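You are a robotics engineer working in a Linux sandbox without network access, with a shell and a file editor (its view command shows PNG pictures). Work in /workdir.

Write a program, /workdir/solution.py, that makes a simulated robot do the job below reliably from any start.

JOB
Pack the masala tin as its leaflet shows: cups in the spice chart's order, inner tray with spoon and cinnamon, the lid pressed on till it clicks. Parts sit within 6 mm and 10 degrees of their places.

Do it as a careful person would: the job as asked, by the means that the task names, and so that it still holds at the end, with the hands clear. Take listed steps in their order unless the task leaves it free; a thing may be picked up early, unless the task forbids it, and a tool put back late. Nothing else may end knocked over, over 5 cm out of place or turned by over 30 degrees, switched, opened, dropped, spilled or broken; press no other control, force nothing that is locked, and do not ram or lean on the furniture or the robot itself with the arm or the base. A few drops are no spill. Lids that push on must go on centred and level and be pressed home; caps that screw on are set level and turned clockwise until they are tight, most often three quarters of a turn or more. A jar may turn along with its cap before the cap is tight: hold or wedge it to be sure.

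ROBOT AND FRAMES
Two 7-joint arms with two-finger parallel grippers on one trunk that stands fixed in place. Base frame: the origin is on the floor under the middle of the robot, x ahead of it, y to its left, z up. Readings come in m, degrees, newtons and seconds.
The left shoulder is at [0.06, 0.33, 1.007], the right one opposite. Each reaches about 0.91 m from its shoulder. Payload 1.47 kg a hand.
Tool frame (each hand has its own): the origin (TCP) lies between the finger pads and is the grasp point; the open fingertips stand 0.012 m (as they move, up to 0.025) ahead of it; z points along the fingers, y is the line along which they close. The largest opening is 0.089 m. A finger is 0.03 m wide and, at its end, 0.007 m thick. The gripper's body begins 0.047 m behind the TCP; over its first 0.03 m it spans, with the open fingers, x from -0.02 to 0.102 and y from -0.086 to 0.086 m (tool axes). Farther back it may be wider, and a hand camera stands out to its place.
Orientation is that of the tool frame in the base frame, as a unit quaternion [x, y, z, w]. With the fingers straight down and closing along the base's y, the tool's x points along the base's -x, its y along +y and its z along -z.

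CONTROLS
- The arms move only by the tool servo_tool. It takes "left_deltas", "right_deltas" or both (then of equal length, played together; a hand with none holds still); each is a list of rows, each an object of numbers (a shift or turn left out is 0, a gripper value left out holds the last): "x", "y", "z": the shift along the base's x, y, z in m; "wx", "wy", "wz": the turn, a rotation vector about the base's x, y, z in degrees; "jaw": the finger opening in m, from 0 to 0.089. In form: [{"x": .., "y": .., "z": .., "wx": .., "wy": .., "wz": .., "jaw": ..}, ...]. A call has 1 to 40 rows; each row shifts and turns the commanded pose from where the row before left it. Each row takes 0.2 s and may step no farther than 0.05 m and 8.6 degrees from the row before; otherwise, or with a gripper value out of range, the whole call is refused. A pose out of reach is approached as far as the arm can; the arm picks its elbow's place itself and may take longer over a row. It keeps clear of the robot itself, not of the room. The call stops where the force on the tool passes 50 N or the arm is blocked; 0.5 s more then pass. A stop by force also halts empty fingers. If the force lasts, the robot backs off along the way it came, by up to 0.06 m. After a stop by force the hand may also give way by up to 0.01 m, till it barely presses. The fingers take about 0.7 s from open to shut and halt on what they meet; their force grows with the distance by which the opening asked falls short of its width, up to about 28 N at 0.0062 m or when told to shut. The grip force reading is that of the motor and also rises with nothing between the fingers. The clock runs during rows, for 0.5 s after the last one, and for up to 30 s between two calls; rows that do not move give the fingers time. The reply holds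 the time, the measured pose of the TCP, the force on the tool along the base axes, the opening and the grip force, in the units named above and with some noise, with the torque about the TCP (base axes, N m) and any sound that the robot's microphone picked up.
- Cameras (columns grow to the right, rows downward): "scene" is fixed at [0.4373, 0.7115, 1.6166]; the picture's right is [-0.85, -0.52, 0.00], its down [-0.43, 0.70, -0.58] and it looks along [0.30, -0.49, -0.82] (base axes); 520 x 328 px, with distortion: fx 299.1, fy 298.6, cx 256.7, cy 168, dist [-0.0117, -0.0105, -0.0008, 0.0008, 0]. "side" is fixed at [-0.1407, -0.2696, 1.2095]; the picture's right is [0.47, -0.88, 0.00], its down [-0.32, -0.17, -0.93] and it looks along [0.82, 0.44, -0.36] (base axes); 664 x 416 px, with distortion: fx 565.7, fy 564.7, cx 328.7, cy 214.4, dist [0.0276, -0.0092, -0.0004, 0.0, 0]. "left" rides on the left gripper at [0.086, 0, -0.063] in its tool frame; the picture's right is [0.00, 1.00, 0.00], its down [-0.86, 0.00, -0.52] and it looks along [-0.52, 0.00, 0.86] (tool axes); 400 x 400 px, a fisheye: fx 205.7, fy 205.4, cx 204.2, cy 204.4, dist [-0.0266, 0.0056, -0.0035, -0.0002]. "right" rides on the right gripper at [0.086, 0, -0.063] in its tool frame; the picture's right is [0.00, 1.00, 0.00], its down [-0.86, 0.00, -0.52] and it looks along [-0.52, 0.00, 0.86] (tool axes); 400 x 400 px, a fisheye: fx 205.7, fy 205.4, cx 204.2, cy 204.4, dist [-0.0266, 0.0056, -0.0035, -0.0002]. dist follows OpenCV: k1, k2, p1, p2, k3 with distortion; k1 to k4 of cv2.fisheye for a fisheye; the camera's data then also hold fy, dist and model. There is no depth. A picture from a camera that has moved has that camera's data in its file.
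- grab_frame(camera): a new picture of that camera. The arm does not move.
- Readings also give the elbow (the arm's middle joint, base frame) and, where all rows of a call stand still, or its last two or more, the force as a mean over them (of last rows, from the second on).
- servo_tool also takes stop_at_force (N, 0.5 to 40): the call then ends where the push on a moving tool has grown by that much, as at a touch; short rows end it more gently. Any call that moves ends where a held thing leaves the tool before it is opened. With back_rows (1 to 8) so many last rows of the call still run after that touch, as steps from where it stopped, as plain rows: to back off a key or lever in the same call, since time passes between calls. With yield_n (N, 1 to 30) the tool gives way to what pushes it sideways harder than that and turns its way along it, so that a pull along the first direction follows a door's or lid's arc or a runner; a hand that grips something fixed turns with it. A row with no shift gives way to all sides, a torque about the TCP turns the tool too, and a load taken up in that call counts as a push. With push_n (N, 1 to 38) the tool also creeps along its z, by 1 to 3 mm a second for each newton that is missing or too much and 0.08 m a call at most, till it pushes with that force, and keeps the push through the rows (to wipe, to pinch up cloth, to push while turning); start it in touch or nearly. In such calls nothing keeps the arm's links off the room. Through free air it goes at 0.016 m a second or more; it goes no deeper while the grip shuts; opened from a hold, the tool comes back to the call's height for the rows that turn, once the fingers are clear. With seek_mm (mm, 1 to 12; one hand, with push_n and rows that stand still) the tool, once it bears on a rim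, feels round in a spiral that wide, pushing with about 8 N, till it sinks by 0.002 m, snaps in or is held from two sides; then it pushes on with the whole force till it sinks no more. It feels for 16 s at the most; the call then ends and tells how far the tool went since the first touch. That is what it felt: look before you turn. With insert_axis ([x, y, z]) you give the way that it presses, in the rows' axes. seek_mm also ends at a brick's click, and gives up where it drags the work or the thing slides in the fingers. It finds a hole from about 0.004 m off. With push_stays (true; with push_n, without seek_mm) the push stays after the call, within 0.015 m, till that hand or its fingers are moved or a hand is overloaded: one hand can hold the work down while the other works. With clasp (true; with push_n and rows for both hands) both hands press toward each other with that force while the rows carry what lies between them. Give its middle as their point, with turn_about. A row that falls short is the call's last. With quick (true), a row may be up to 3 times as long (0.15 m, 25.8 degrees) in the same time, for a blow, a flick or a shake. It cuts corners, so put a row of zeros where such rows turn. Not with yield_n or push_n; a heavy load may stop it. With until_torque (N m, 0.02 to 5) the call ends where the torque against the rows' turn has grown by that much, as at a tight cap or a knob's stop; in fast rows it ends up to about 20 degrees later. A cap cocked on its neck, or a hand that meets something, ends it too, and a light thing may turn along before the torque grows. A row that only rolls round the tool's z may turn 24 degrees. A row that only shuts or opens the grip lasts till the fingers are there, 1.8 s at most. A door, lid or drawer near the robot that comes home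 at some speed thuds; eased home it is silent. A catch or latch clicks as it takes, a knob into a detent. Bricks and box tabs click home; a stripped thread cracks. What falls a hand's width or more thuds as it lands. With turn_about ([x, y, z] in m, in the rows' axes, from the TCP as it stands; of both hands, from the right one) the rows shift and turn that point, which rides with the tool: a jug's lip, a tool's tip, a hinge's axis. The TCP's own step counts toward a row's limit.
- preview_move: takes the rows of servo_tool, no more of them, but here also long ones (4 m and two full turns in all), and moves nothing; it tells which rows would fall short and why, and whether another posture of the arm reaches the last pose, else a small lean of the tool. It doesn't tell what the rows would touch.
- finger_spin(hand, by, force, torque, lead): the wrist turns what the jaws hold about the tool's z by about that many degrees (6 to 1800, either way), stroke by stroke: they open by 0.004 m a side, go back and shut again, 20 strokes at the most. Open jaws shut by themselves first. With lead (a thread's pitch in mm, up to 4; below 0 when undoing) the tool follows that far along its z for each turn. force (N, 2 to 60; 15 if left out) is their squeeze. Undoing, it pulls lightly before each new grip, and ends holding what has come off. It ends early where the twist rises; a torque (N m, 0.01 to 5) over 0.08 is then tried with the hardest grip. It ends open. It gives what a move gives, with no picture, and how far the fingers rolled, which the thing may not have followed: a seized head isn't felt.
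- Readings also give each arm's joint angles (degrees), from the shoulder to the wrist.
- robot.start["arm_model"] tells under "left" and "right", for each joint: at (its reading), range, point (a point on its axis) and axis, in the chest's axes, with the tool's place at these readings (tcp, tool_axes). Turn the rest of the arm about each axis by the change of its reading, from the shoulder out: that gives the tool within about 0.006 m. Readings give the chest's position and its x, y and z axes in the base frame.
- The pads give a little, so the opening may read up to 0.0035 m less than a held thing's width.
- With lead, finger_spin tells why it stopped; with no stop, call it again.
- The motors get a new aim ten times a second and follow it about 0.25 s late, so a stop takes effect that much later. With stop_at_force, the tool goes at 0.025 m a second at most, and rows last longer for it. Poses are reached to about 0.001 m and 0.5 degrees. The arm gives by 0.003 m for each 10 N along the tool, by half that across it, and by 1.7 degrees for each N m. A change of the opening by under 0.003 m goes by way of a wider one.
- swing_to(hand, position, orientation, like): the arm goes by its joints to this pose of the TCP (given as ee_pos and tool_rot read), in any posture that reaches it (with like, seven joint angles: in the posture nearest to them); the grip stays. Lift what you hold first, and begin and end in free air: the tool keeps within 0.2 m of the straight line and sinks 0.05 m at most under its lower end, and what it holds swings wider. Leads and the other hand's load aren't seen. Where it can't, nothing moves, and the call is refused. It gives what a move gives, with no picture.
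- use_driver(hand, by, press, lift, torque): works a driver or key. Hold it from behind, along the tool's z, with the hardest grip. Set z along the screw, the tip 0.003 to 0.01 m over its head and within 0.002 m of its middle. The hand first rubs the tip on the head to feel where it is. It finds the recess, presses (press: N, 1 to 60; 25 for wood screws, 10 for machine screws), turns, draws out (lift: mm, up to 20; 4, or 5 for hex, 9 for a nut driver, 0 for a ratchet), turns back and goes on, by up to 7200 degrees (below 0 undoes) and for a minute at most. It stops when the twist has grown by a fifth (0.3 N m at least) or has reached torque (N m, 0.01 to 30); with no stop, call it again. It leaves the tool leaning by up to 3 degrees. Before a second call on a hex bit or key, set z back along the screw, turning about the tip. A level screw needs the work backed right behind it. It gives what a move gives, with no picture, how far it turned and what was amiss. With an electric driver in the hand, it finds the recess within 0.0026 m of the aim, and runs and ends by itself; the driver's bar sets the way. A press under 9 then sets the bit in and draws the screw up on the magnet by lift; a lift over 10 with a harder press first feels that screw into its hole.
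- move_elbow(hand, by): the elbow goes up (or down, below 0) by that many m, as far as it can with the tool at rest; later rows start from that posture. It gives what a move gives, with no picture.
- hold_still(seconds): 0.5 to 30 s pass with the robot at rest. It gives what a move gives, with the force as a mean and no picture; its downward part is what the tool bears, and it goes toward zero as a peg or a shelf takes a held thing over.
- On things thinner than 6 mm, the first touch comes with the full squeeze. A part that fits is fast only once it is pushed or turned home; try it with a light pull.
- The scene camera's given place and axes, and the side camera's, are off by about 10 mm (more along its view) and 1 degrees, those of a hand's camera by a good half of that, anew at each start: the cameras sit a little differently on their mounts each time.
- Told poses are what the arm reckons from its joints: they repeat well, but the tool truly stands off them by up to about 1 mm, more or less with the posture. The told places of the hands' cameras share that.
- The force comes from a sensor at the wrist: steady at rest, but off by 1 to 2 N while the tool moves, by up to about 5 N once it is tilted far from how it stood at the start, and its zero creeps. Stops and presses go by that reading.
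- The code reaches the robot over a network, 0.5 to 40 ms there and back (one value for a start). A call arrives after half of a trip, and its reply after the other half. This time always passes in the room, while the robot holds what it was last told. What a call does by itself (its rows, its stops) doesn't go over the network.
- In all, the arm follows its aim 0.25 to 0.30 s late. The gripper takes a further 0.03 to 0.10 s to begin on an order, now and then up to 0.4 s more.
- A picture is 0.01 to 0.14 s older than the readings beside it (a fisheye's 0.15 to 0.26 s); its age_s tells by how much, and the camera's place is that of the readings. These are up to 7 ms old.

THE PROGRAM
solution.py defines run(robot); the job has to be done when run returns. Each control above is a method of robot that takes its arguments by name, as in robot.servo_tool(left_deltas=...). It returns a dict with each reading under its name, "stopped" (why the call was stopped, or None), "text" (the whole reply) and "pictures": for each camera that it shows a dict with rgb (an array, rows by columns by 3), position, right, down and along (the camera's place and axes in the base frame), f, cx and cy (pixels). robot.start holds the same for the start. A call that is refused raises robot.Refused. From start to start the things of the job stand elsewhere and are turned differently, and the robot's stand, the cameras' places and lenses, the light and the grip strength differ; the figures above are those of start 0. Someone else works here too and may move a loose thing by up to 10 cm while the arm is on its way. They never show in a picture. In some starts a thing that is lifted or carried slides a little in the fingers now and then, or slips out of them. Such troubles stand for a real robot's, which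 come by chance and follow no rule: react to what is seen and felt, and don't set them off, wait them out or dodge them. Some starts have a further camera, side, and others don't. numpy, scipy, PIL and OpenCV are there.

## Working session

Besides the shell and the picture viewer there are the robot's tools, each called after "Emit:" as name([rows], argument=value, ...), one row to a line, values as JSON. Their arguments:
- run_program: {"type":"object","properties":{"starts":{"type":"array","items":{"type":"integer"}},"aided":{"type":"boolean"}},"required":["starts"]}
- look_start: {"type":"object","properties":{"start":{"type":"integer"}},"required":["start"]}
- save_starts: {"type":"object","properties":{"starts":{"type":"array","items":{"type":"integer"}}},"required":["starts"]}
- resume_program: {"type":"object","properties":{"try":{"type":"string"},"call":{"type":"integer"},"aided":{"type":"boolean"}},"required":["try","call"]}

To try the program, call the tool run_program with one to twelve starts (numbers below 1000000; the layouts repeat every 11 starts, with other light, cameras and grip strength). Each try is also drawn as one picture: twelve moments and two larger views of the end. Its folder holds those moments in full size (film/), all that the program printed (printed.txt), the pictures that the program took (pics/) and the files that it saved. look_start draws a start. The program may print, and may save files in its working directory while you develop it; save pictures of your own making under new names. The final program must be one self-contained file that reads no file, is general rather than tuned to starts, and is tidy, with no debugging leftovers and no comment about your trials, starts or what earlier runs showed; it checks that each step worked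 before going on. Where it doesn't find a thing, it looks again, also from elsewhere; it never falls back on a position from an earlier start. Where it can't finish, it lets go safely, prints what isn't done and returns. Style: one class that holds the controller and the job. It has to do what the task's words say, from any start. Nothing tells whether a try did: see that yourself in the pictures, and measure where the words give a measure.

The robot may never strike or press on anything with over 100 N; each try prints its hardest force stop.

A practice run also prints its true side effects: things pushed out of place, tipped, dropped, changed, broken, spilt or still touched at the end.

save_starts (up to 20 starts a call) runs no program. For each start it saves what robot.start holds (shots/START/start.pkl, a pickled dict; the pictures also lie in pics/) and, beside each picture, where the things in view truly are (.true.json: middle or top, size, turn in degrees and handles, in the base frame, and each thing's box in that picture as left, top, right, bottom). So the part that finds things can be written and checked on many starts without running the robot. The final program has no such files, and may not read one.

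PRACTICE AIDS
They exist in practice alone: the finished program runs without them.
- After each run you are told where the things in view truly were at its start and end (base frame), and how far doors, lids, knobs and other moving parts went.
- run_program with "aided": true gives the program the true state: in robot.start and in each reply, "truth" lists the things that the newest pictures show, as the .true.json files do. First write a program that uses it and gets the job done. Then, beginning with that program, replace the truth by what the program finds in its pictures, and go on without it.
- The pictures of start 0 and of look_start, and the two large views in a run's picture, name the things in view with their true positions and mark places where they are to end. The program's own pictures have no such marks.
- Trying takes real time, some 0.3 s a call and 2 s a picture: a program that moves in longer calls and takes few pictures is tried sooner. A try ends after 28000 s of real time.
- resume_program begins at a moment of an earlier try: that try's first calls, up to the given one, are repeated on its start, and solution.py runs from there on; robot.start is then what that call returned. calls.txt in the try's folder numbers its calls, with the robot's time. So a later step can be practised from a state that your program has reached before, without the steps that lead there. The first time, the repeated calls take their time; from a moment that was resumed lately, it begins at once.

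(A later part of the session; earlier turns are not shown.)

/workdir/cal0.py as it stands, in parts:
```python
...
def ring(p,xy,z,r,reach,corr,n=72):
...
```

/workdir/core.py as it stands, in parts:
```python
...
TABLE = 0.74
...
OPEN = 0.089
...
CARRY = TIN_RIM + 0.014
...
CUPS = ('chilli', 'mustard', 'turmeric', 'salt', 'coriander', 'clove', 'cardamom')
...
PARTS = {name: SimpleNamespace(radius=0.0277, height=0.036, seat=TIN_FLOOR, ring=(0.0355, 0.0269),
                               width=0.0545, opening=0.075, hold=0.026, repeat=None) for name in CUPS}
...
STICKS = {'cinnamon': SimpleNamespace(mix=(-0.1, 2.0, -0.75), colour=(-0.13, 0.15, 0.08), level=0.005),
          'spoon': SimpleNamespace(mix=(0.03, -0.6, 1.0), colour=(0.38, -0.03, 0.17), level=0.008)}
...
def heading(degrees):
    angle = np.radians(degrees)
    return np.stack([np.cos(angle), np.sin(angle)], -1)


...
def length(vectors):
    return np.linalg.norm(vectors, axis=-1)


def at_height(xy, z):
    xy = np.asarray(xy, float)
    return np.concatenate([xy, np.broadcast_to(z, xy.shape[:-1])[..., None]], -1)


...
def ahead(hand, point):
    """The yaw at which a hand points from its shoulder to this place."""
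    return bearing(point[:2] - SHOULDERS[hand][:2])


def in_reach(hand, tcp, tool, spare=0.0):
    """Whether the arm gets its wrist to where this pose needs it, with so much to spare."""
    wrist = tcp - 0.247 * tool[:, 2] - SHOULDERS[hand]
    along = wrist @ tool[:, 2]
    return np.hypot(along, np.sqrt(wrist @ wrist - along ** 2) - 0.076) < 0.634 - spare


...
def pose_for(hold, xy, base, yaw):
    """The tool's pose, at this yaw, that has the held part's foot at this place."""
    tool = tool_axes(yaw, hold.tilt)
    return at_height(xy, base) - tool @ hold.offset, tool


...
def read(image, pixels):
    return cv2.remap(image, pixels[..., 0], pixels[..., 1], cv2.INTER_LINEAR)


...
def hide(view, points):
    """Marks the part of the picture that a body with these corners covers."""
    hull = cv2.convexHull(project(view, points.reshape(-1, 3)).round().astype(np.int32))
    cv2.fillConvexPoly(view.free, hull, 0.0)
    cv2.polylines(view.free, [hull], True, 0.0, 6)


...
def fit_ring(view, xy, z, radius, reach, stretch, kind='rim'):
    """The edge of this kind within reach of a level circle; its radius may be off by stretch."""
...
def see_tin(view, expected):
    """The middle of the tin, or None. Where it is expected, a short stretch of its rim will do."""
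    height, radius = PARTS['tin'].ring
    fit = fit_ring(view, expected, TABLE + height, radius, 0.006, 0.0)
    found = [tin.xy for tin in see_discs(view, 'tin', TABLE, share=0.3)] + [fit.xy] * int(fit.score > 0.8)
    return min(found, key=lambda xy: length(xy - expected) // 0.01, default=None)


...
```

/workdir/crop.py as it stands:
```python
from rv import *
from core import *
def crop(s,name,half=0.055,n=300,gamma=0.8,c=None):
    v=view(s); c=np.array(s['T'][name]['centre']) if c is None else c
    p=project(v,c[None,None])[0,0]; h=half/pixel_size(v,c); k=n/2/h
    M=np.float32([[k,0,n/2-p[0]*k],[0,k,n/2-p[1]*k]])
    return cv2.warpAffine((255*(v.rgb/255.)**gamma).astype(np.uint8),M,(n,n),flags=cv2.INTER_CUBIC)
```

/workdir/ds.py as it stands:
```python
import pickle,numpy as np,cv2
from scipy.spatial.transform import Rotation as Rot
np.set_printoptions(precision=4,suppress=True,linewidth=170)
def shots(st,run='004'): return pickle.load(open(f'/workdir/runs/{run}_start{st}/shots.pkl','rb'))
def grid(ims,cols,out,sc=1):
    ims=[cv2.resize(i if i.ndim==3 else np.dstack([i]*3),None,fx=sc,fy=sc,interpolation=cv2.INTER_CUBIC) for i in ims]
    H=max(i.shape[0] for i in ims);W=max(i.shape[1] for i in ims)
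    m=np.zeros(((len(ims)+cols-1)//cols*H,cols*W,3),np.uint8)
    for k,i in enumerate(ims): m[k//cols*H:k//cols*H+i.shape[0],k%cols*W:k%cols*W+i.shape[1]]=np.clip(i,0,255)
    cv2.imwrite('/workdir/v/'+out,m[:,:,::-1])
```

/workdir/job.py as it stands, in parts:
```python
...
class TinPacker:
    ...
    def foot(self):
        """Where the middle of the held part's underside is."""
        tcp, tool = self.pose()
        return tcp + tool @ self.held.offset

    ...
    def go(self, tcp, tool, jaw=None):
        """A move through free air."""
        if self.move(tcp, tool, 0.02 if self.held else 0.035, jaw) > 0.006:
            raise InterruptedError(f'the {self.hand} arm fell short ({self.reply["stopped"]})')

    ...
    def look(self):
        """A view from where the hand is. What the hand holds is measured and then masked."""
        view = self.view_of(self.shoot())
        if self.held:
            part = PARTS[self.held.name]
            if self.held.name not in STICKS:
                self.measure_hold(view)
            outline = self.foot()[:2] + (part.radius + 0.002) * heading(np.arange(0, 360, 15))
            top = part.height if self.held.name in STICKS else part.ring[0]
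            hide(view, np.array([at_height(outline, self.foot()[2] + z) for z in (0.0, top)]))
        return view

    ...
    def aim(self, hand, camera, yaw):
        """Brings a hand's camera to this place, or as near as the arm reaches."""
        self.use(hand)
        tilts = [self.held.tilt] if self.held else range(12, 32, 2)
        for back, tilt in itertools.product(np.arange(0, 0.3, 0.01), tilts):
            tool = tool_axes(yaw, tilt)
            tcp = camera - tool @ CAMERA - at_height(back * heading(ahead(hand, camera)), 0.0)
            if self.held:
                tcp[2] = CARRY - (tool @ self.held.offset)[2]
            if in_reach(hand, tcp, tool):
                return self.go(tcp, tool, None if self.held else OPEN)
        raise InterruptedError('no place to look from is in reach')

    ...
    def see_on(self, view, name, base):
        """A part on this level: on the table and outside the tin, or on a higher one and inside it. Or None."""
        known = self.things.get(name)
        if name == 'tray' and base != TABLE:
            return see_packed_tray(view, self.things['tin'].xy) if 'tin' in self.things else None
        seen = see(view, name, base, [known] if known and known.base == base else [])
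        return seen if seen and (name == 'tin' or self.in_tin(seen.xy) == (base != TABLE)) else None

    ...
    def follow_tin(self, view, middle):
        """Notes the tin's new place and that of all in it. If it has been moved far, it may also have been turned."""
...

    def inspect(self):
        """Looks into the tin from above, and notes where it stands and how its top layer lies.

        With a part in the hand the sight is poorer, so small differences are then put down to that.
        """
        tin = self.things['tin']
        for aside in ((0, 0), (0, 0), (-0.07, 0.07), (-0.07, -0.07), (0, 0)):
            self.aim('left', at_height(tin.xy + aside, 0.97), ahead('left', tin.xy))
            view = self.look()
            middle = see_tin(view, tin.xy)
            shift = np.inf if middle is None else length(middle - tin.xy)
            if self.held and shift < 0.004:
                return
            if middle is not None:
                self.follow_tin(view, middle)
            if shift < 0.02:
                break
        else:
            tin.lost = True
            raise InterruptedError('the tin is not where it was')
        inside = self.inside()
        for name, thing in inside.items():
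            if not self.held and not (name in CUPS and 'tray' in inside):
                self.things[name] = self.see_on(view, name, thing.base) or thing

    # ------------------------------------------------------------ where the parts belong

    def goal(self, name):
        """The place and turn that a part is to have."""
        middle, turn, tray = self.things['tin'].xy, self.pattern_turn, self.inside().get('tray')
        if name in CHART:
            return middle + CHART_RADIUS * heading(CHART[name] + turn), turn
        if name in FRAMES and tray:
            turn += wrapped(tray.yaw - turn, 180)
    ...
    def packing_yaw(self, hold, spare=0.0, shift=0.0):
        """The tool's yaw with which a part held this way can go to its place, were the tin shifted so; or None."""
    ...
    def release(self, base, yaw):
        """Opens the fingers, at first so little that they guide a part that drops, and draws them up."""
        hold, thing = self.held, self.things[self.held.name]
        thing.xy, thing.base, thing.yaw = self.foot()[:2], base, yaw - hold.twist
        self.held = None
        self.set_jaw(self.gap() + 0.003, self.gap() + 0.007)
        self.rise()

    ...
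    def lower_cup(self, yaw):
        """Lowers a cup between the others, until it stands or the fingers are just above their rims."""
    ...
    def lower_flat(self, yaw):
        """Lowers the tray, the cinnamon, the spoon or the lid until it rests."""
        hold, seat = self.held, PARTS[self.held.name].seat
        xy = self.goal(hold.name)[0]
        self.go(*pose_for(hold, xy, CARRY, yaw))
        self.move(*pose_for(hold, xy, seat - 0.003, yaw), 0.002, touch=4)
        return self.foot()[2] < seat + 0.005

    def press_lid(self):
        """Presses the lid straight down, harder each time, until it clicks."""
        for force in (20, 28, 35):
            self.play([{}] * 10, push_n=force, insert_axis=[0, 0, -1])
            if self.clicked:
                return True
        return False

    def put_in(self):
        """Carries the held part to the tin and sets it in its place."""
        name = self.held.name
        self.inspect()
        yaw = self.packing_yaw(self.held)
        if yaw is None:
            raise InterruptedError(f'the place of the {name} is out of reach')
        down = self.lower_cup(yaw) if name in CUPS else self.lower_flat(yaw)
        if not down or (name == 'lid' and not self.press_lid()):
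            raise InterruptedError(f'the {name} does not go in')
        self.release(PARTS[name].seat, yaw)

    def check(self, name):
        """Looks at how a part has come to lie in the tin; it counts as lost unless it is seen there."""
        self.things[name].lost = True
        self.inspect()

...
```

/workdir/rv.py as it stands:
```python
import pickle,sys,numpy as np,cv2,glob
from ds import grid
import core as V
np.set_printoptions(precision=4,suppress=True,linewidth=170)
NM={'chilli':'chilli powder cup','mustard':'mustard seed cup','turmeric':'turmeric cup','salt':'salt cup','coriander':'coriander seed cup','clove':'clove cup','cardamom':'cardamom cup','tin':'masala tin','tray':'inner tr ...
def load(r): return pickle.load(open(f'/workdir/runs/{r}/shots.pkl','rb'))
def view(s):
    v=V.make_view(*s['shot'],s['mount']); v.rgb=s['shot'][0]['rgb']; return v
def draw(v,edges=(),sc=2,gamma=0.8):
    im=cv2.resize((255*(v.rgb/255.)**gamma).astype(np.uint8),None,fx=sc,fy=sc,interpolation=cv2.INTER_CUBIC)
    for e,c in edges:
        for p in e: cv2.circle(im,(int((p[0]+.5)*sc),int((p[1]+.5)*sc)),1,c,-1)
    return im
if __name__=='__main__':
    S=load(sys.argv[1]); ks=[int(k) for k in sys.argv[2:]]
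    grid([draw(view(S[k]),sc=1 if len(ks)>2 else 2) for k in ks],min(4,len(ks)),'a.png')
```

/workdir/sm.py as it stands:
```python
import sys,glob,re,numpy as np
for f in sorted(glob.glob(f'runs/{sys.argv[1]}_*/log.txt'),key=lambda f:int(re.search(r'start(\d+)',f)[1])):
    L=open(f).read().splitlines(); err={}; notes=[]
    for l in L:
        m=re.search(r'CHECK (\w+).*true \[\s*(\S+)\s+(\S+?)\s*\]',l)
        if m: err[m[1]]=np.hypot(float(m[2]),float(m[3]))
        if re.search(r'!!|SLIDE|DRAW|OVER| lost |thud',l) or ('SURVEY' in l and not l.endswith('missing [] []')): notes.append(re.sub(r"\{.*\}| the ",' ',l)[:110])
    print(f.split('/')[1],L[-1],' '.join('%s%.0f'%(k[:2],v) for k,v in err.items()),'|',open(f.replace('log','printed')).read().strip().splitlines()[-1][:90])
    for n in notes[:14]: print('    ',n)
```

```bash
cd /workdir && cp good_020.py solution.py && for s in 21 23 24 26 31; do echo == $s; grep "INJECT\|moved.*tilt [1-9]\|moved.*0.7[6789][0-9]\]\|SLIDE" runs/021_start$s/log.txt | cut -c1-130; done; python3 - <<'E'
from crop import *
from ds import grid
ims=[]
for r,n in (('021_start21','turmeric'),('021_start26','mustard'),('021_start31','chilli')):
    S=load(r); k=[i for i,s in enumerate(S) if s['T'][n]['tilt']>30][0]
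    ims+=[draw(view(S[k]),sc=1),crop(S[k+1],n,0.07,400)]
grid([ims[i] for i in (0,2,4,1,3,5)],3,'a.png')
E
```

```text
== 21
[30 t71] !! INJECT chilli row 4 / 11 [-170.  -97.  740.]
[62 t130] !! INJECT mustard row 1 / 7 [ 25.  45. 787.]
[66 t139] SLIDE mustard
[83 t171] !! INJECT turmeric row 3 / 10 [-65.  16. 816.]
== 23
[37 t85] !! INJECT chilli row 14 / 19 [-29.  50. 786.]
[48 t108] !! INJECT mustard row 4 / 12 [-140.  166.  817.]
[75 t156] !! INJECT turmeric row 2 / 11 [-89. 251. 740.]
[122 t244] !! INJECT coriander row 4 / 10 [ 26. -45. 815.]
[148 t297] !! INJECT clove row 4 / 15 [-83.  24. 816.]
[182 t362] !! INJECT cardamom row 1 / 7 [-51.   0. 787.]
[235 t477] !! INJECT spoon row 0 / 24 [ -82. -151.  816.]
== 24
[32 t75] !! INJECT chilli row 0 / 12 [-155. -109.  815.]
[79 t165] !! INJECT turmeric row 0 / 14 [ 57.   0. 786.]
[83 t172] SLIDE turmeric
[90 t186]   ~moved turmeric [0.807, 0.165, 0.762] -> [0.811, 0.168, 0.762] yaw -81.0 -81.0 tilt 0
[96 t196] !! INJECT salt row 3 / 11 [-104. -278.  740.]
[200 t409] !! INJECT tray row 19 / 24 [  0.  -1. 816.]
[212 t435] !! INJECT cinnamon row 11 / 20 [-122. -472.  816.]
== 26
[34 t78] !! INJECT chilli row 6 / 11 [-83.  24. 816.]
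[37 t86] SLIDE chilli
[45 t101]   ~moved chilli [0.655, 0.186, 0.762] -> [0.658, 0.194, 0.762] yaw -88.0 -88.0 tilt 0
[55 t116] !! INJECT mustard row 1 / 15 [-83.  25. 816.]
[58 t125]   ~moved chilli [0.658, 0.194, 0.762] -> [0.664, 0.198, 0.762] yaw -88.0 -79.0 tilt 0
== 31
[34 t78] !! INJECT chilli row 2 / 11 [-83.  22. 815.]
```

View /workdir/v/a.png

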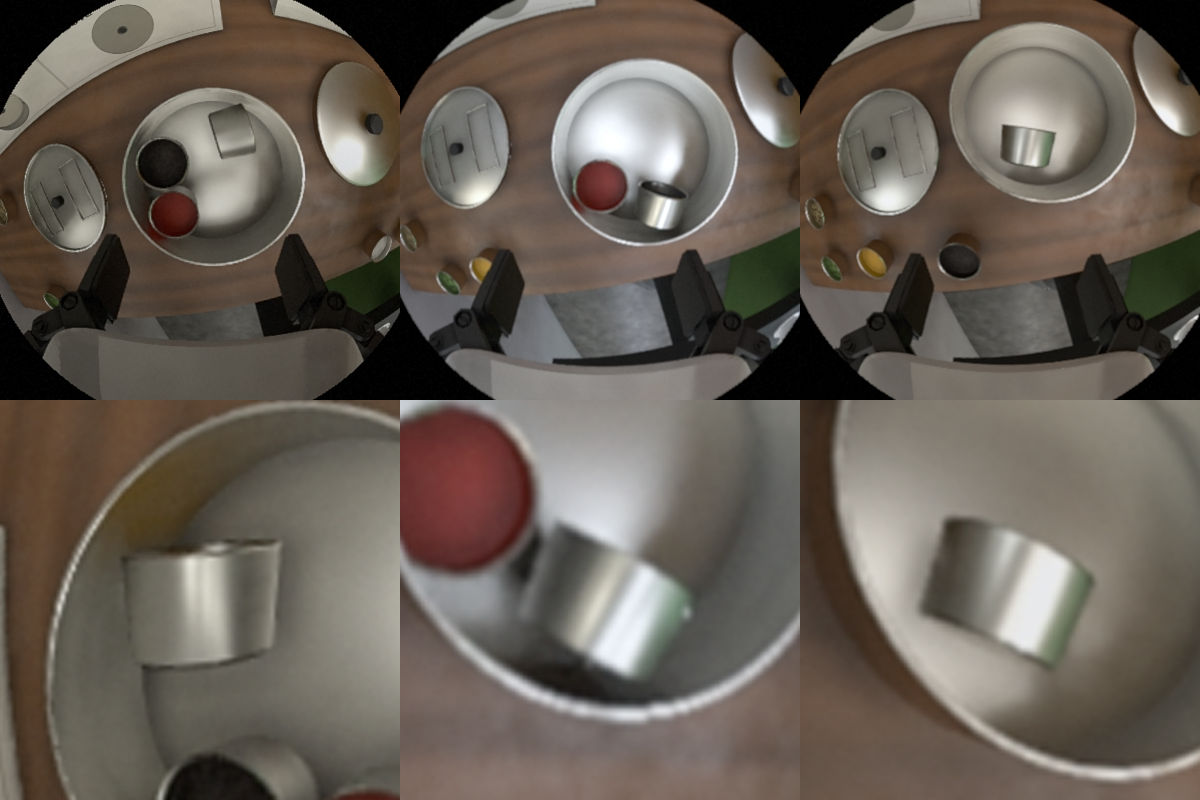

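```bash
cd /workdir && cp core.py core_v3.py && cp job.py job_v3.py && python3 - <<'E'
def rep(a,b):
    global s
    assert s.count(a)==1,(s.count(a),a); s=s.replace(a,b)
s=open('job.py').read()
rep("""        tilts = [self.held.tilt] if self.held else range(12, 32, 2)
        for back, tilt in itertools.product(np.arange(0, 0.3, 0.01), tilts):
""","""        for back, tilt in itertools.product(np.arange(0, 0.3, 0.01), range(12, 32, 2)):
""")
rep("""            if self.held:
                tcp[2] = CARRY - (tool @ self.held.offset)[2]
            if in_reach(hand, tcp, tool):
                return self.go(tcp, tool, None if self.held else OPEN)
""","""            if in_reach(hand, tcp, tool):
                return self.go(tcp, tool, OPEN)
""")
a=s.index("    def inspect(self)"); b=s.index("    # ------------------------------------------------------------ where the parts belong")
s=s[:a]+'''    def inspect(self):
        """Looks into the tin from above, and notes where it stands and how its top layer lies."""
        tin = self.things['tin']
        for _ in range(3):
            before = tin.xy
            self.aim('left', at_height(before, 0.97), ahead('left', before))
            view = self.look()
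            middle = see_tin(view, before)
            if middle is not None:
                self.follow_tin(view, middle)
                if length(middle - before) < 0.02:
                    break
        else:
            tin.lost = True
            raise InterruptedError('the tin is not where it was')
        inside = self.inside()
        for name, thing in inside.items():
            if not (name in CUPS and 'tray' in inside):
                self.things[name] = self.see_on(view, name, thing.base) or thing

'''+s[b:]
a=s.index("    def put_in(self)"); b=s.index("    def check(self")
s=s[:a]+'''    def approach(self, yaw):
        """Carries the held part over its place, or as near as leaves the tin's rim in sight. Tells if the tin is there."""
        hold, tin = self.held, self.things['tin'].xy
        for back in (0.07, 0.11) if hold.name in ('tray', 'lid') else (0.0, 0.08):
            self.go(*pose_for(hold, self.goal(hold.name)[0] - back * heading(yaw), CARRY, yaw))
            middle = see_tin(self.look(), tin)
            if middle is not None and length(middle - tin) < 0.004:
                return True
        return False

    def put_in(self):
        """Carries the held part to the tin and sets it in its place."""
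        name, yaw = self.held.name, self.packing_yaw(self.held)
        if yaw is None:
            raise InterruptedError(f'the place of the {name} is out of reach')
        if not self.approach(yaw):
            raise InterruptedError('the tin is not where it was')
        down = self.lower_cup(yaw) if name in CUPS else self.lower_flat(yaw)
        if not down or (name == 'lid' and not self.press_lid()):
            raise InterruptedError(f'the {name} does not go in')
        self.release(PARTS[name].seat, yaw)

'''+s[b:]
open('job.py','w').write(s)
E
cat core.py job.py dbg.py > solution.py && python3 -c "import solution" && cat > e12.py <<'E'
from rv import *
from core import *
import glob,re,sys
R={}
for f in sorted(glob.glob(f'runs/{sys.argv[1]}*/shots.pkl')):
    r=f.split('/')[1]; S=load(r); last=None
    for k,s in enumerate(S):
        if not s['held'] and ('inspect' in s['where'] or 'search' in s['where']):
            m=see_tin(view(s),np.array(s['T']['tin']['centre'][:2])); last=last if m is None else m
        if s['held'] and 'approach' in s['where']:
            v=view(s); n,foot,tilt=s['held']; part=PARTS[n]
            outline = foot[:2] + (part.radius + 0.002) * heading(np.arange(0, 360, 15))
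            hide(v, np.array([at_height(outline, foot[2] + z) for z in (0.0, part.height if n in STICKS else part.ring[0])]))
            h,rad=PARTS['tin'].ring; g=fit_ring(v,last,TABLE+h,rad,0.006,0.0); m=see_tin(v,last)
            fake=max(fit_ring(v,last+d*heading(a),TABLE+h,rad,0.006,0.0).score for d in(0.02,0.05) for a in range(0,360,60))
            R.setdefault(n,[]).append((g.score,g.seen,99 if m is None else length(m-last)*1e3,fake))
for n,v in R.items():
    v=np.array(v); print(n,len(v),'score min %.2f seen min %.2f'%(v[:,0].min(),v[:,1].min()),'shift',v[:,2].round(1),'fake max %.2f'%v[:,3].max())
E
```

```text
(no output)
```

Emit:
run_program(starts=[44,46,47,50,51,54], aided=true)

```text
start 44: the program ran to its end; ended at 507 s after 243 calls; force stops 0; side effects: none; picture: runs/022_start44/film.png
truly, at the start (base frame, m): masala tin middle [0.706, 0.155, 0.771], turned -97.0 degrees; salt cup middle [0.579, -0.148, 0.758], turned -80.0 degrees; turmeric cup middle [0.582, 0.409, 0.758], turned -75.0 degrees; mustard seed cup middle [0.595, 0.323, 0.758], turned -72.0 degrees; chilli powder cup middle [0.613, -0.006, 0.758], turned -87.0 degrees; cardamom cup middle [0.558, 0.54, 0.758], turned -63.0 degrees; clove cup middle [0.573, -0.232, 0.758], turned -73.0 degrees; coriander seed cup middle [0.735, 0.549, 0.758], turned -84.0 degrees; inner tray middle [0.758, 0.388, 0.749], turned -97.0 degrees; spice spoon middle [0.73, -0.221, 0.745], turned -116.0 degrees; cinnamon stick middle [0.598, -0.315, 0.746], turned -114.0 degrees; masala tin lid middle [0.772, -0.073, 0.759], turned -91.0 degrees
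truly, at the end (base frame, m): masala tin middle [0.707, 0.154, 0.771], turned -97.0 degrees; salt cup middle [0.708, 0.154, 0.762], turned -50.0 degrees; turmeric cup middle [0.764, 0.155, 0.762], turned -81.0 degrees; mustard seed cup middle [0.735, 0.204, 0.762], turned -13.0 degrees; chilli powder cup middle [0.678, 0.205, 0.762], turned -115.0 degrees; cardamom cup middle [0.649, 0.154, 0.762], turned -85.0 degrees; clove cup middle [0.678, 0.104, 0.762], turned 37.0 degrees; coriander seed cup middle [0.737, 0.104, 0.762], turned -166.0 degrees; inner tray middle [0.709, 0.154, 0.789], turned -89.0 degrees; spice spoon middle [0.707, 0.197, 0.788], turned -88.0 degrees; cinnamon stick middle [0.709, 0.114, 0.789], turned -88.0 degrees; masala tin lid middle [0.707, 0.154, 0.81], turned -76.0 degrees
The tin is packed and its lid has clicked.

start 46: the program ran to its end; ended at 546 s after 262 calls; force stops 0; side effects: none; picture: runs/022_start46/film.png
truly, at the start (base frame, m): masala tin middle [0.754, 0.168, 0.771], turned -89.0 degrees; salt cup middle [0.65, -0.11, 0.758], turned -111.0 degrees; turmeric cup middle [0.581, 0.428, 0.758], turned -73.0 degrees; mustard seed cup middle [0.55, 0.339, 0.758], turned -79.0 degrees; chilli powder cup middle [0.598, 0.06, 0.758], turned -59.0 degrees; cardamom cup middle [0.602, 0.552, 0.758], turned -114.0 degrees; clove cup middle [0.565, -0.202, 0.758], turned -98.0 degrees; coriander seed cup middle [0.693, 0.519, 0.758], turned -80.0 degrees; inner tray middle [0.743, 0.362, 0.749], turned -90.0 degrees; spice spoon middle [0.655, -0.221, 0.745], turned -120.0 degrees; cinnamon stick middle [0.629, -0.303, 0.746], turned -83.0 degrees; masala tin lid middle [0.802, -0.074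, 0.759], turned -86.0 degrees
truly, at the end (base frame, m): masala tin middle [0.755, 0.168, 0.771], turned -89.0 degrees; salt cup middle [0.754, 0.167, 0.762], turned -84.0 degrees; turmeric cup middle [0.811, 0.167, 0.762], turned -82.0 degrees; mustard seed cup middle [0.784, 0.218, 0.762], turned -20.0 degrees; chilli powder cup middle [0.725, 0.219, 0.762], turned -94.0 degrees; cardamom cup middle [0.696, 0.167, 0.762], turned -139.0 degrees; clove cup middle [0.725, 0.116, 0.762], turned 10.0 degrees; coriander seed cup middle [0.783, 0.117, 0.762], turned -159.0 degrees; inner tray middle [0.755, 0.168, 0.789], turned -90.0 degrees; spice spoon middle [0.755, 0.209, 0.788], turned -89.0 degrees; cinnamon stick middle [0.754, 0.124, 0.789], turned -89.0 degrees; masala tin lid middle [0.755, 0.168, 0.81], turned -57.0 degrees
Taking it up anew: the fingers met something on the way to the tray.
The tin is packed and its lid has clicked.

start 47: the program ran to its end; ended at 612 s after 295 calls; force stops 0; side effects: none; picture: runs/022_start47/film.png
truly, at the start (base frame, m): masala tin middle [0.747, 0.14, 0.771], turned -101.0 degrees; salt cup middle [0.585, -0.143, 0.758], turned -104.0 degrees; turmeric cup middle [0.595, 0.422, 0.758], turned -109.0 degrees; mustard seed cup middle [0.579, 0.223, 0.758], turned -99.0 degrees; chilli powder cup middle [0.614, -0.034, 0.758], turned -91.0 degrees; cardamom cup middle [0.575, 0.52, 0.758], turned -90.0 degrees; clove cup middle [0.614, -0.267, 0.758], turned -58.0 degrees; coriander seed cup middle [0.813, 0.498, 0.758], turned -103.0 degrees; inner tray middle [0.767, 0.353, 0.749], turned -93.0 degrees; spice spoon middle [0.747, -0.223, 0.745], turned -82.0 degrees;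 cinnamon stick middle [0.723, -0.324, 0.746], turned -84.0 degrees; masala tin lid middle [0.785, -0.087, 0.759], turned -90.0 degrees
truly, at the end (base frame, m): masala tin middle [0.747, 0.139, 0.771], turned -101.0 degrees; salt cup middle [0.746, 0.137, 0.762], turned -80.0 degrees; turmeric cup middle [0.804, 0.138, 0.762], turned -117.0 degrees; mustard seed cup middle [0.773, 0.191, 0.762], turned -27.0 degrees; chilli powder cup middle [0.718, 0.188, 0.762], turned -118.0 degrees; cardamom cup middle [0.688, 0.138, 0.762], turned -108.0 degrees; clove cup middle [0.717, 0.09, 0.762], turned 60.0 degrees; coriander seed cup middle [0.775, 0.089, 0.762], turned -171.0 degrees; inner tray middle [0.747, 0.139, 0.789], turned -91.0 degrees; spice spoon middle [0.747, 0.18, 0.788], turned -90.0 degrees; cinnamon stick middle [0.747, 0.095, 0.789], turned -90.0 degrees; masala tin lid middle [0.747, 0.139, 0.81], turned -63.0 degrees; masala leaflet middle [0.991, 0.351, 0.873], turned -88.0 degrees
Taking it up anew: the tin is not where it was.
Taking it up anew: the tray lies otherwise than planned for.
Taking it up anew: the tin is not where it was.
The tin is packed and its lid has clicked.

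start 50: the program ran to its end; ended at 502 s after 239 calls; force stops 0; side effects: none; picture: runs/022_start50/film.png
truly, at the start (base frame, m): masala tin middle [0.69, 0.134, 0.771], turned -73.0 degrees; salt cup middle [0.594, -0.125, 0.758], turned -105.0 degrees; turmeric cup middle [0.633, 0.415, 0.758], turned -100.0 degrees; mustard seed cup middle [0.555, 0.303, 0.758], turned -79.0 degrees; chilli powder cup middle [0.573, -0.04, 0.758], turned -81.0 degrees; cardamom cup middle [0.586, 0.555, 0.758], turned -64.0 degrees; clove cup middle [0.581, -0.249, 0.758], turned -61.0 degrees; coriander seed cup middle [0.691, 0.578, 0.758], turned -65.0 degrees; inner tray middle [0.774, 0.376, 0.749], turned -95.0 degrees; spice spoon middle [0.727, -0.233, 0.745], turned -102.0 degrees; cinnamon stick middle [0.703, -0.325, 0.746], turned -89.0 degrees; masala tin lid middle [0.775, -0.09, 0.759], turned -90.0 degrees
truly, at the end (base frame, m): masala tin middle [0.691, 0.134, 0.771], turned -73.0 degrees; salt cup middle [0.691, 0.134, 0.762], turned -87.0 degrees; turmeric cup middle [0.748, 0.133, 0.762], turned -108.0 degrees; mustard seed cup middle [0.719, 0.183, 0.762], turned -14.0 degrees; chilli powder cup middle [0.662, 0.183, 0.762], turned -104.0 degrees; cardamom cup middle [0.632, 0.134, 0.762], turned -86.0 degrees; clove cup middle [0.661, 0.084, 0.762], turned 56.0 degrees; coriander seed cup middle [0.719, 0.083, 0.762], turned -145.0 degrees; inner tray middle [0.692, 0.134, 0.789], turned -90.0 degrees; spice spoon middle [0.69, 0.176, 0.788], turned -90.0 degrees; cinnamon stick middle [0.69, 0.094, 0.789], turned -90.0 degrees; masala tin lid middle [0.691, 0.134, 0.81], turned -76.0 degrees
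The tin is packed and its lid has clicked.

start 51: the program ran to its end; ended at 501 s after 243 calls; force stops 0; side effects: none; picture: runs/022_start51/film.png
truly, at the start (base frame, m): masala tin middle [0.748, 0.141, 0.771], turned -82.0 degrees; salt cup middle [0.548, -0.15, 0.758], turned -83.0 degrees; turmeric cup middle [0.563, 0.407, 0.758], turned -107.0 degrees; mustard seed cup middle [0.592, 0.297, 0.758], turned -64.0 degrees; chilli powder cup middle [0.571, 0.069, 0.758], turned -86.0 degrees; cardamom cup middle [0.569, 0.513, 0.758], turned -104.0 degrees; clove cup middle [0.637, -0.138, 0.758], turned -73.0 degrees; coriander seed cup middle [0.707, 0.58, 0.758], turned -124.0 degrees; inner tray middle [0.782, 0.35, 0.749], turned -88.0 degrees; spice spoon middle [0.639, -0.234, 0.745], turned -96.0 degrees; cinnamon stick middle [0.771, -0.228, 0.746], turned -100.0 degrees; masala tin lid middle [0.795, -0.093, 0.759], turned -88.0 degrees
truly, at the end (base frame, m): masala tin middle [0.749, 0.14, 0.771], turned -82.0 degrees; salt cup middle [0.75, 0.14, 0.762], turned -49.0 degrees; turmeric cup middle [0.807, 0.141, 0.762], turned -107.0 degrees; mustard seed cup middle [0.777, 0.19, 0.762], turned -6.0 degrees; chilli powder cup middle [0.719, 0.191, 0.762], turned -119.0 degrees; cardamom cup middle [0.691, 0.14, 0.762], turned -123.0 degrees; clove cup middle [0.72, 0.09, 0.762], turned 22.0 degrees; coriander seed cup middle [0.777, 0.09, 0.762], turned 159.0 degrees; inner tray middle [0.749, 0.139, 0.789], turned -91.0 degrees; spice spoon middle [0.751, 0.179, 0.788], turned -91.0 degrees; cinnamon stick middle [0.749, 0.096, 0.789], turned -90.0 degrees; masala tin lid middle [0.749, 0.14, 0.81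], turned -60.0 degrees
Taking it up anew: the fingers met something on the way to the turmeric.
The tin is packed and its lid has clicked.

start 54: the program ran to its end; ended at 539 s after 262 calls; force stops 0; side effects: none; picture: runs/022_start54/film.png
truly, at the start (base frame, m): masala tin middle [0.735, 0.16, 0.771], turned -104.0 degrees; salt cup middle [0.558, -0.11, 0.758], turned -99.0 degrees; turmeric cup middle [0.591, 0.4, 0.758], turned -102.0 degrees; mustard seed cup middle [0.57, 0.3, 0.758], turned -84.0 degrees; chilli powder cup middle [0.566, 0.063, 0.758], turned -93.0 degrees; cardamom cup middle [0.573, 0.515, 0.758], turned -94.0 degrees; clove cup middle [0.548, -0.218, 0.758], turned -87.0 degrees; coriander seed cup middle [0.779, 0.538, 0.758], turned -92.0 degrees; inner tray middle [0.754, 0.387, 0.749], turned -81.0 degrees; spice spoon middle [0.725, -0.226, 0.745], turned -60.0 degrees; cinnamon stick middle [0.576, -0.307, 0.746], turned -90.0 degrees; masala tin lid middle [0.77, -0.076, 0.759], turned -88.0 degrees
truly, at the end (base frame, m): masala tin middle [0.737, 0.159, 0.771], turned -103.0 degrees; salt cup middle [0.737, 0.158, 0.762], turned -73.0 degrees; turmeric cup middle [0.795, 0.159, 0.762], turned -106.0 degrees; mustard seed cup middle [0.765, 0.208, 0.762], turned -18.0 degrees; chilli powder cup middle [0.708, 0.21, 0.762], turned -133.0 degrees; cardamom cup middle [0.678, 0.16, 0.762], turned -109.0 degrees; clove cup middle [0.708, 0.108, 0.762], turned 26.0 degrees; coriander seed cup middle [0.766, 0.109, 0.762], turned -168.0 degrees; inner tray middle [0.737, 0.16, 0.789], turned -89.0 degrees; spice spoon middle [0.738, 0.201, 0.788], turned -89.0 degrees; cinnamon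 stick middle [0.737, 0.119, 0.789], turned -89.0 degrees; masala tin lid middle [0.737, 0.159, 0.81], turned -72.0 degrees; masala leaflet middle [0.991, 0.324, 0.873], turned -85.0 degrees
Taking it up anew: the turmeric slipped out of the fingers.
Taking it up anew: the spoon slipped out of the fingers.
The tin is packed and its lid has clicked.
```

```bash
cd /workdir && python3 sm.py 022; OMP_NUM_THREADS=1 python3 e12.py 022; grep -B3 -A4 "!! the tin" runs/022_start47/log.txt | cut -c1-150
```

```text
022_start44 [243 t507] END cpu 57 ch1 mu1 tu0 sa0 co1 cl1 ca2 tr1 ci2 sp1 | The tin is packed and its lid has clicked.
022_start46 [262 t546] END cpu 58 ch2 mu1 tu2 sa1 co1 cl2 ca2 tr0 ci2 sp0 | The tin is packed and its lid has clicked.
     [158 t320] !! fingers met something on way to tray
022_start47 [295 t612] END cpu 63 ch1 mu3 tu1 sa2 co1 cl1 ca2 tr1 ci2 sp1 | The tin is packed and its lid has clicked.
     [166 t336] !! tin is not where it was
     [174 t353] !! tray lies otherwise than planned for
     [185 t372] !! tin is not where it was
022_start50 [239 t502] END cpu 53 ch0 mu1 tu0 sa1 co1 cl1 ca2 tr1 ci2 sp2 | The tin is packed and its lid has clicked.
022_start51 [243 t501] END cpu 56 ch1 mu2 tu0 sa1 co2 cl1 ca2 tr1 ci1 sp2 | The tin is packed and its lid has clicked.
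     [61 t127] !! fingers met something on way to turmeric
022_start54 [262 t539] END cpu 57 ch2 mu2 tu0 sa1 co1 cl2 ca2 tr0 ci2 sp1 | The tin is packed and its lid has clicked.
     [68 t136] !! turmeric slipped out of fingers
     [217 t438] !! spoon slipped out of fingers
chilli 6 score min 0.68 seen min 0.61 shift [0.4 0.9 0.8 0.7 0.7 0.4] fake max 0.22
mustard 8 score min 0.78 seen min 0.50 shift [99.   1.2  0.6  0.7 99.   1.2  1.2  0.7] fake max 0.34
turmeric 6 score min 0.79 seen min 0.51 shift [0.  1.  0.8 0.4 1.2 0.8] fake max 0.31
salt 6 score min 0.95 seen min 0.67 shift [0.3 0.3 0.8 0.9 1.2 0.9] fake max 0.21
coriander 6 score min 0.90 seen min 0.50 shift [0.8 1.2 1.7 0.8 0.1 0.8] fake max 0.19
clove 6 score min 0.87 seen min 0.66 shift [0.4 0.7 1.  0.9 0.5 0.8] fake max 0.20
cardamom 6 score min 0.88 seen min 0.59 shift [0.8 0.6 0.5 1.1 0.3 0.7] fake max 0.20
tray 10 score min 0.68 seen min 0.14 shift [ 2.1  1.   0.5 99.  99.  99.   0.4  0.7  0.3  0.4] fake max 0.35
cinnamon 6 score min 0.88 seen min 0.63 shift [0.1 0.4 1.1 0.7 1.3 0.7] fake max 0.23
spoon 6 score min 0.63 seen min 0.63 shift [1.4 1.4 0.8 1.7 1.  1.1] fake max 0.25
lid 6 score min 0.89 seen min 0.23 shift [0.5 0.9 0.8 0.2 1.3 1.3] fake max 0.49
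[153 t313] PICK tray left yaw -2 tilt 4 room 64  [0.768, 0.353]
[164 t334]   hold tray #33 applied [-1.4  0.  -1.3] true [-1.8  0.  -2. ] 0 gap 0.0176
[166 t336]   hold tray #34 applied [-0. -0. -0.] true [ 0.2  0.8 -0.3] 0 gap 0.0176
[166 t336] !! the tin is not where it was
[166 t336] PUTDOWN
[168 t339]   stop row 22 (left hand): F was asked; the commanded pose now lies /22  [0.621, 0.2999, 0.7733] [-0.5, 0.0, 0.1] gap 0.0176 foot 0.7404
[172 t350] PICK tray left yaw 0 tilt 4 room 34  [0.621, 0.3]
[174 t353] !! the tray lies otherwise than planned for
[174 t353] PICK tray left yaw -6 tilt 4 room 25  [0.621, 0.299]
[183 t370]   hold tray #38 applied [ 0.1 -0.   0.4] true [-0.1  0.   0.9] 0 gap 0.0176
[185 t372]   hold tray #39 applied [-0.   0.   0.1] true [ 0.5 -0.2  0.9] 0 gap 0.0176
[185 t372] !! the tin is not where it was
[185 t372] PUTDOWN
[187 t375]   stop row 22 (left hand): F was asked; the commanded pose now lies /22  [0.6191, 0.3002, 0.7706] [-0.5, -0.5, 0.5] gap 0.0176 foot 0.7396
[192 t387] PICK tray left yaw 0 tilt 4 room 34  [0.621, 0.3]
[204 t408]   hold tray #42 applied [-0.1  0.  -0.1] true [-0.6 -0.1 -0.8] 0 gap 0.0176
```

```bash
cd /workdir && ls -la && wc -l core.py job.py && diff core.py core_v3.py; diff job.py job_v3.py
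```

```text
total 1192
drwxr-xr-x  7 agent agent   4096 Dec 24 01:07 .
drwxr-xr-x 22 root  root    4096 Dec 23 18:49 ..
-rw-r--r--  1 agent agent   4841 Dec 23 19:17 aid1.py
-rw-r--r--  1 agent agent   3618 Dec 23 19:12 cal0.py
-rw-r--r--  1 agent agent   2215 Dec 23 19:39 col0.py
-rw-r--r--  1 agent agent  28324 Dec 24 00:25 core.py
-rw-r--r--  1 agent agent  24759 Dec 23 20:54 core_v1.py
-rw-r--r--  1 agent agent  27952 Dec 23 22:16 core_v2.py
-rw-r--r--  1 agent agent  28324 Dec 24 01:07 core_v3.py
-rw-r--r--  1 agent agent   1141 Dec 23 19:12 corr.pkl
-rw-r--r--  1 agent agent    380 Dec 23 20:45 crop.py
-rw-r--r--  1 agent agent   4720 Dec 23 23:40 dbg.py
-rw-r--r--  1 agent agent    676 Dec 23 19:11 ds.py
-rw-r--r--  1 agent agent    620 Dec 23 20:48 e1.py
-rw-r--r--  1 agent agent    810 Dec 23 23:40 e10.py
-rw-r--r--  1 agent agent   1353 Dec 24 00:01 e11.py
-rw-r--r--  1 agent agent   1194 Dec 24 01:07 e12.py
-rw-r--r--  1 agent agent    987 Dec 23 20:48 e2.py
-rw-r--r--  1 agent agent   1860 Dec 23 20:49 e3.py
-rw-r--r--  1 agent agent   2111 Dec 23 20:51 e4.py
-rw-r--r--  1 agent agent   1130 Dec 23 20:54 e5.py
-rw-r--r--  1 agent agent    994 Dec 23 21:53 e6.py
-rw-r--r--  1 agent agent    426 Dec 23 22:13 e7.py
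-rw-r--r--  1 agent agent    585 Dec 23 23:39 e8.py
-rw-r--r--  1 agent agent   1744 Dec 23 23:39 e9.py
-rw-r--r--  1 agent agent  54179 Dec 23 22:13 full.py
-rw-r--r--  1 agent agent    875 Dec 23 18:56 geo.py
-rw-r--r--  1 agent agent  57188 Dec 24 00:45 good_020.py
-rw-r--r--  1 agent agent    888 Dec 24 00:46 inj.py
-rw-r--r--  1 agent agent  29041 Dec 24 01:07 job.py
-rw-r--r--  1 agent agent  24718 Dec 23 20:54 job_v1.py
-rw-r--r--  1 agent agent  26227 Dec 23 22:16 job_v2.py
-rw-r--r--  1 agent agent  28864 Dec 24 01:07 job_v3.py
-rw-r--r--  1 agent agent   1484 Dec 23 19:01 kin.py
-rw-r--r--  1 agent agent    678 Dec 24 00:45 meas.py
-rw-r--r--  1 agent agent    657 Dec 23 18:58 mm.py
-rw-r--r--  1 agent agent    745 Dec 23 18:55 mont.py
-rw-r--r--  1 agent agent 570675 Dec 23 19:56 obs.pkl
-rw-r--r--  1 agent agent   1025 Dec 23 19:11 per0.py
drwxr-xr-x  2 agent agent   4096 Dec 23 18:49 pics
drwxr-xr-x 64 agent agent   4096 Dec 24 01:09 runs
-rw-r--r--  1 agent agent   1036 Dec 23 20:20 rv.py
drwxr-xr-x 22 agent agent   4096 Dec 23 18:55 shots
-rw-r--r--  1 agent agent    699 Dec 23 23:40 sm.py
-rw-r--r--  1 agent agent  62085 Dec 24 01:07 solution.py
drwxr-xr-x  3 agent agent   4096 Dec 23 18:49 start0
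-rw-r--r--  1 agent agent    559 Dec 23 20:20 t0.py
-rw-r--r--  1 agent agent   1982 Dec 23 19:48 t1.py
-rw-r--r--  1 agent agent   1905 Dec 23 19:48 t2.py
-rw-r--r--  1 agent agent   1915 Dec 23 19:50 t3.py
-rw-r--r--  1 agent agent   2920 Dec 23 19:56 t4.py
-rw-r--r--  1 agent agent   1837 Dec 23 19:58 t5.py
-rw-r--r--  1 agent agent   1646 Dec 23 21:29 t6.py
-rw-r--r--  1 agent agent    343 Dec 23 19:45 tv.py
drwxr-xr-x  2 agent agent   4096 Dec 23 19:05 v
-rw-r--r--  1 agent agent   4404 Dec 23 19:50 v1.py
-rw-r--r--  1 agent agent   5992 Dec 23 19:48 v2.py
-rw-r--r--  1 agent agent   4069 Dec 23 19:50 v3.py
-rw-r--r--  1 agent agent  14465 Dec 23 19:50 vis.py
-rw-r--r--  1 agent agent   1275 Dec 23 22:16 xp.py
-rw-r--r--  1 agent agent    825 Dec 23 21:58 xp0.py
  545 core.py
  572 job.py
 1117 total
128c128,129
<         for back, tilt in itertools.product(np.arange(0, 0.3, 0.01), range(12, 32, 2)):
---
>         tilts = [self.held.tilt] if self.held else range(12, 32, 2)
>         for back, tilt in itertools.product(np.arange(0, 0.3, 0.01), tilts):
130a132,133
>             if self.held:
>                 tcp[2] = CARRY - (tool @ self.held.offset)[2]
132c135
<                 return self.go(tcp, tool, OPEN)
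---
>                 return self.go(tcp, tool, None if self.held else OPEN)
221c224,227
<         """Looks into the tin from above, and notes where it stands and how its top layer lies."""
---
>         """Looks into the tin from above, and notes where it stands and how its top layer lies.
> 
>         With a part in the hand the sight is poorer, so small differences are then put down to that.
>         """
223,225c229,230
<         for _ in range(3):
<             before = tin.xy
<             self.aim('left', at_height(before, 0.97), ahead('left', before))
---
>         for aside in ((0, 0), (0, 0), (-0.07, 0.07), (-0.07, -0.07), (0, 0)):
>             self.aim('left', at_height(tin.xy + aside, 0.97), ahead('left', tin.xy))
227c232,235
<             middle = see_tin(view, before)
---
>             middle = see_tin(view, tin.xy)
>             shift = np.inf if middle is None else length(middle - tin.xy)
>             if self.held and shift < 0.004:
>                 return
230,231c238,239
<                 if length(middle - before) < 0.02:
<                     break
---
>             if shift < 0.02:
>                 break
237c245
<             if not (name in CUPS and 'tray' in inside):
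---
>             if not self.held and not (name in CUPS and 'tray' in inside):
485,494d492
<     def approach(self, yaw):
<         """Carries the held part over its place, or as near as leaves the tin's rim in sight. Tells if the tin is there."""
<         hold, tin = self.held, self.things['tin'].xy
<         for back in (0.07, 0.11) if hold.name in ('tray', 'lid') else (0.0, 0.08):
<             self.go(*pose_for(hold, self.goal(hold.name)[0] - back * heading(yaw), CARRY, yaw))
<             middle = see_tin(self.look(), tin)
<             if middle is not None and length(middle - tin) < 0.004:
<                 return True
<         return False
< 
497c495,497
<         name, yaw = self.held.name, self.packing_yaw(self.held)
---
>         name = self.held.name
>         self.inspect()
>         yaw = self.packing_yaw(self.held)
500,501d499
<         if not self.approach(yaw):
<             raise InterruptedError('the tin is not where it was')
```

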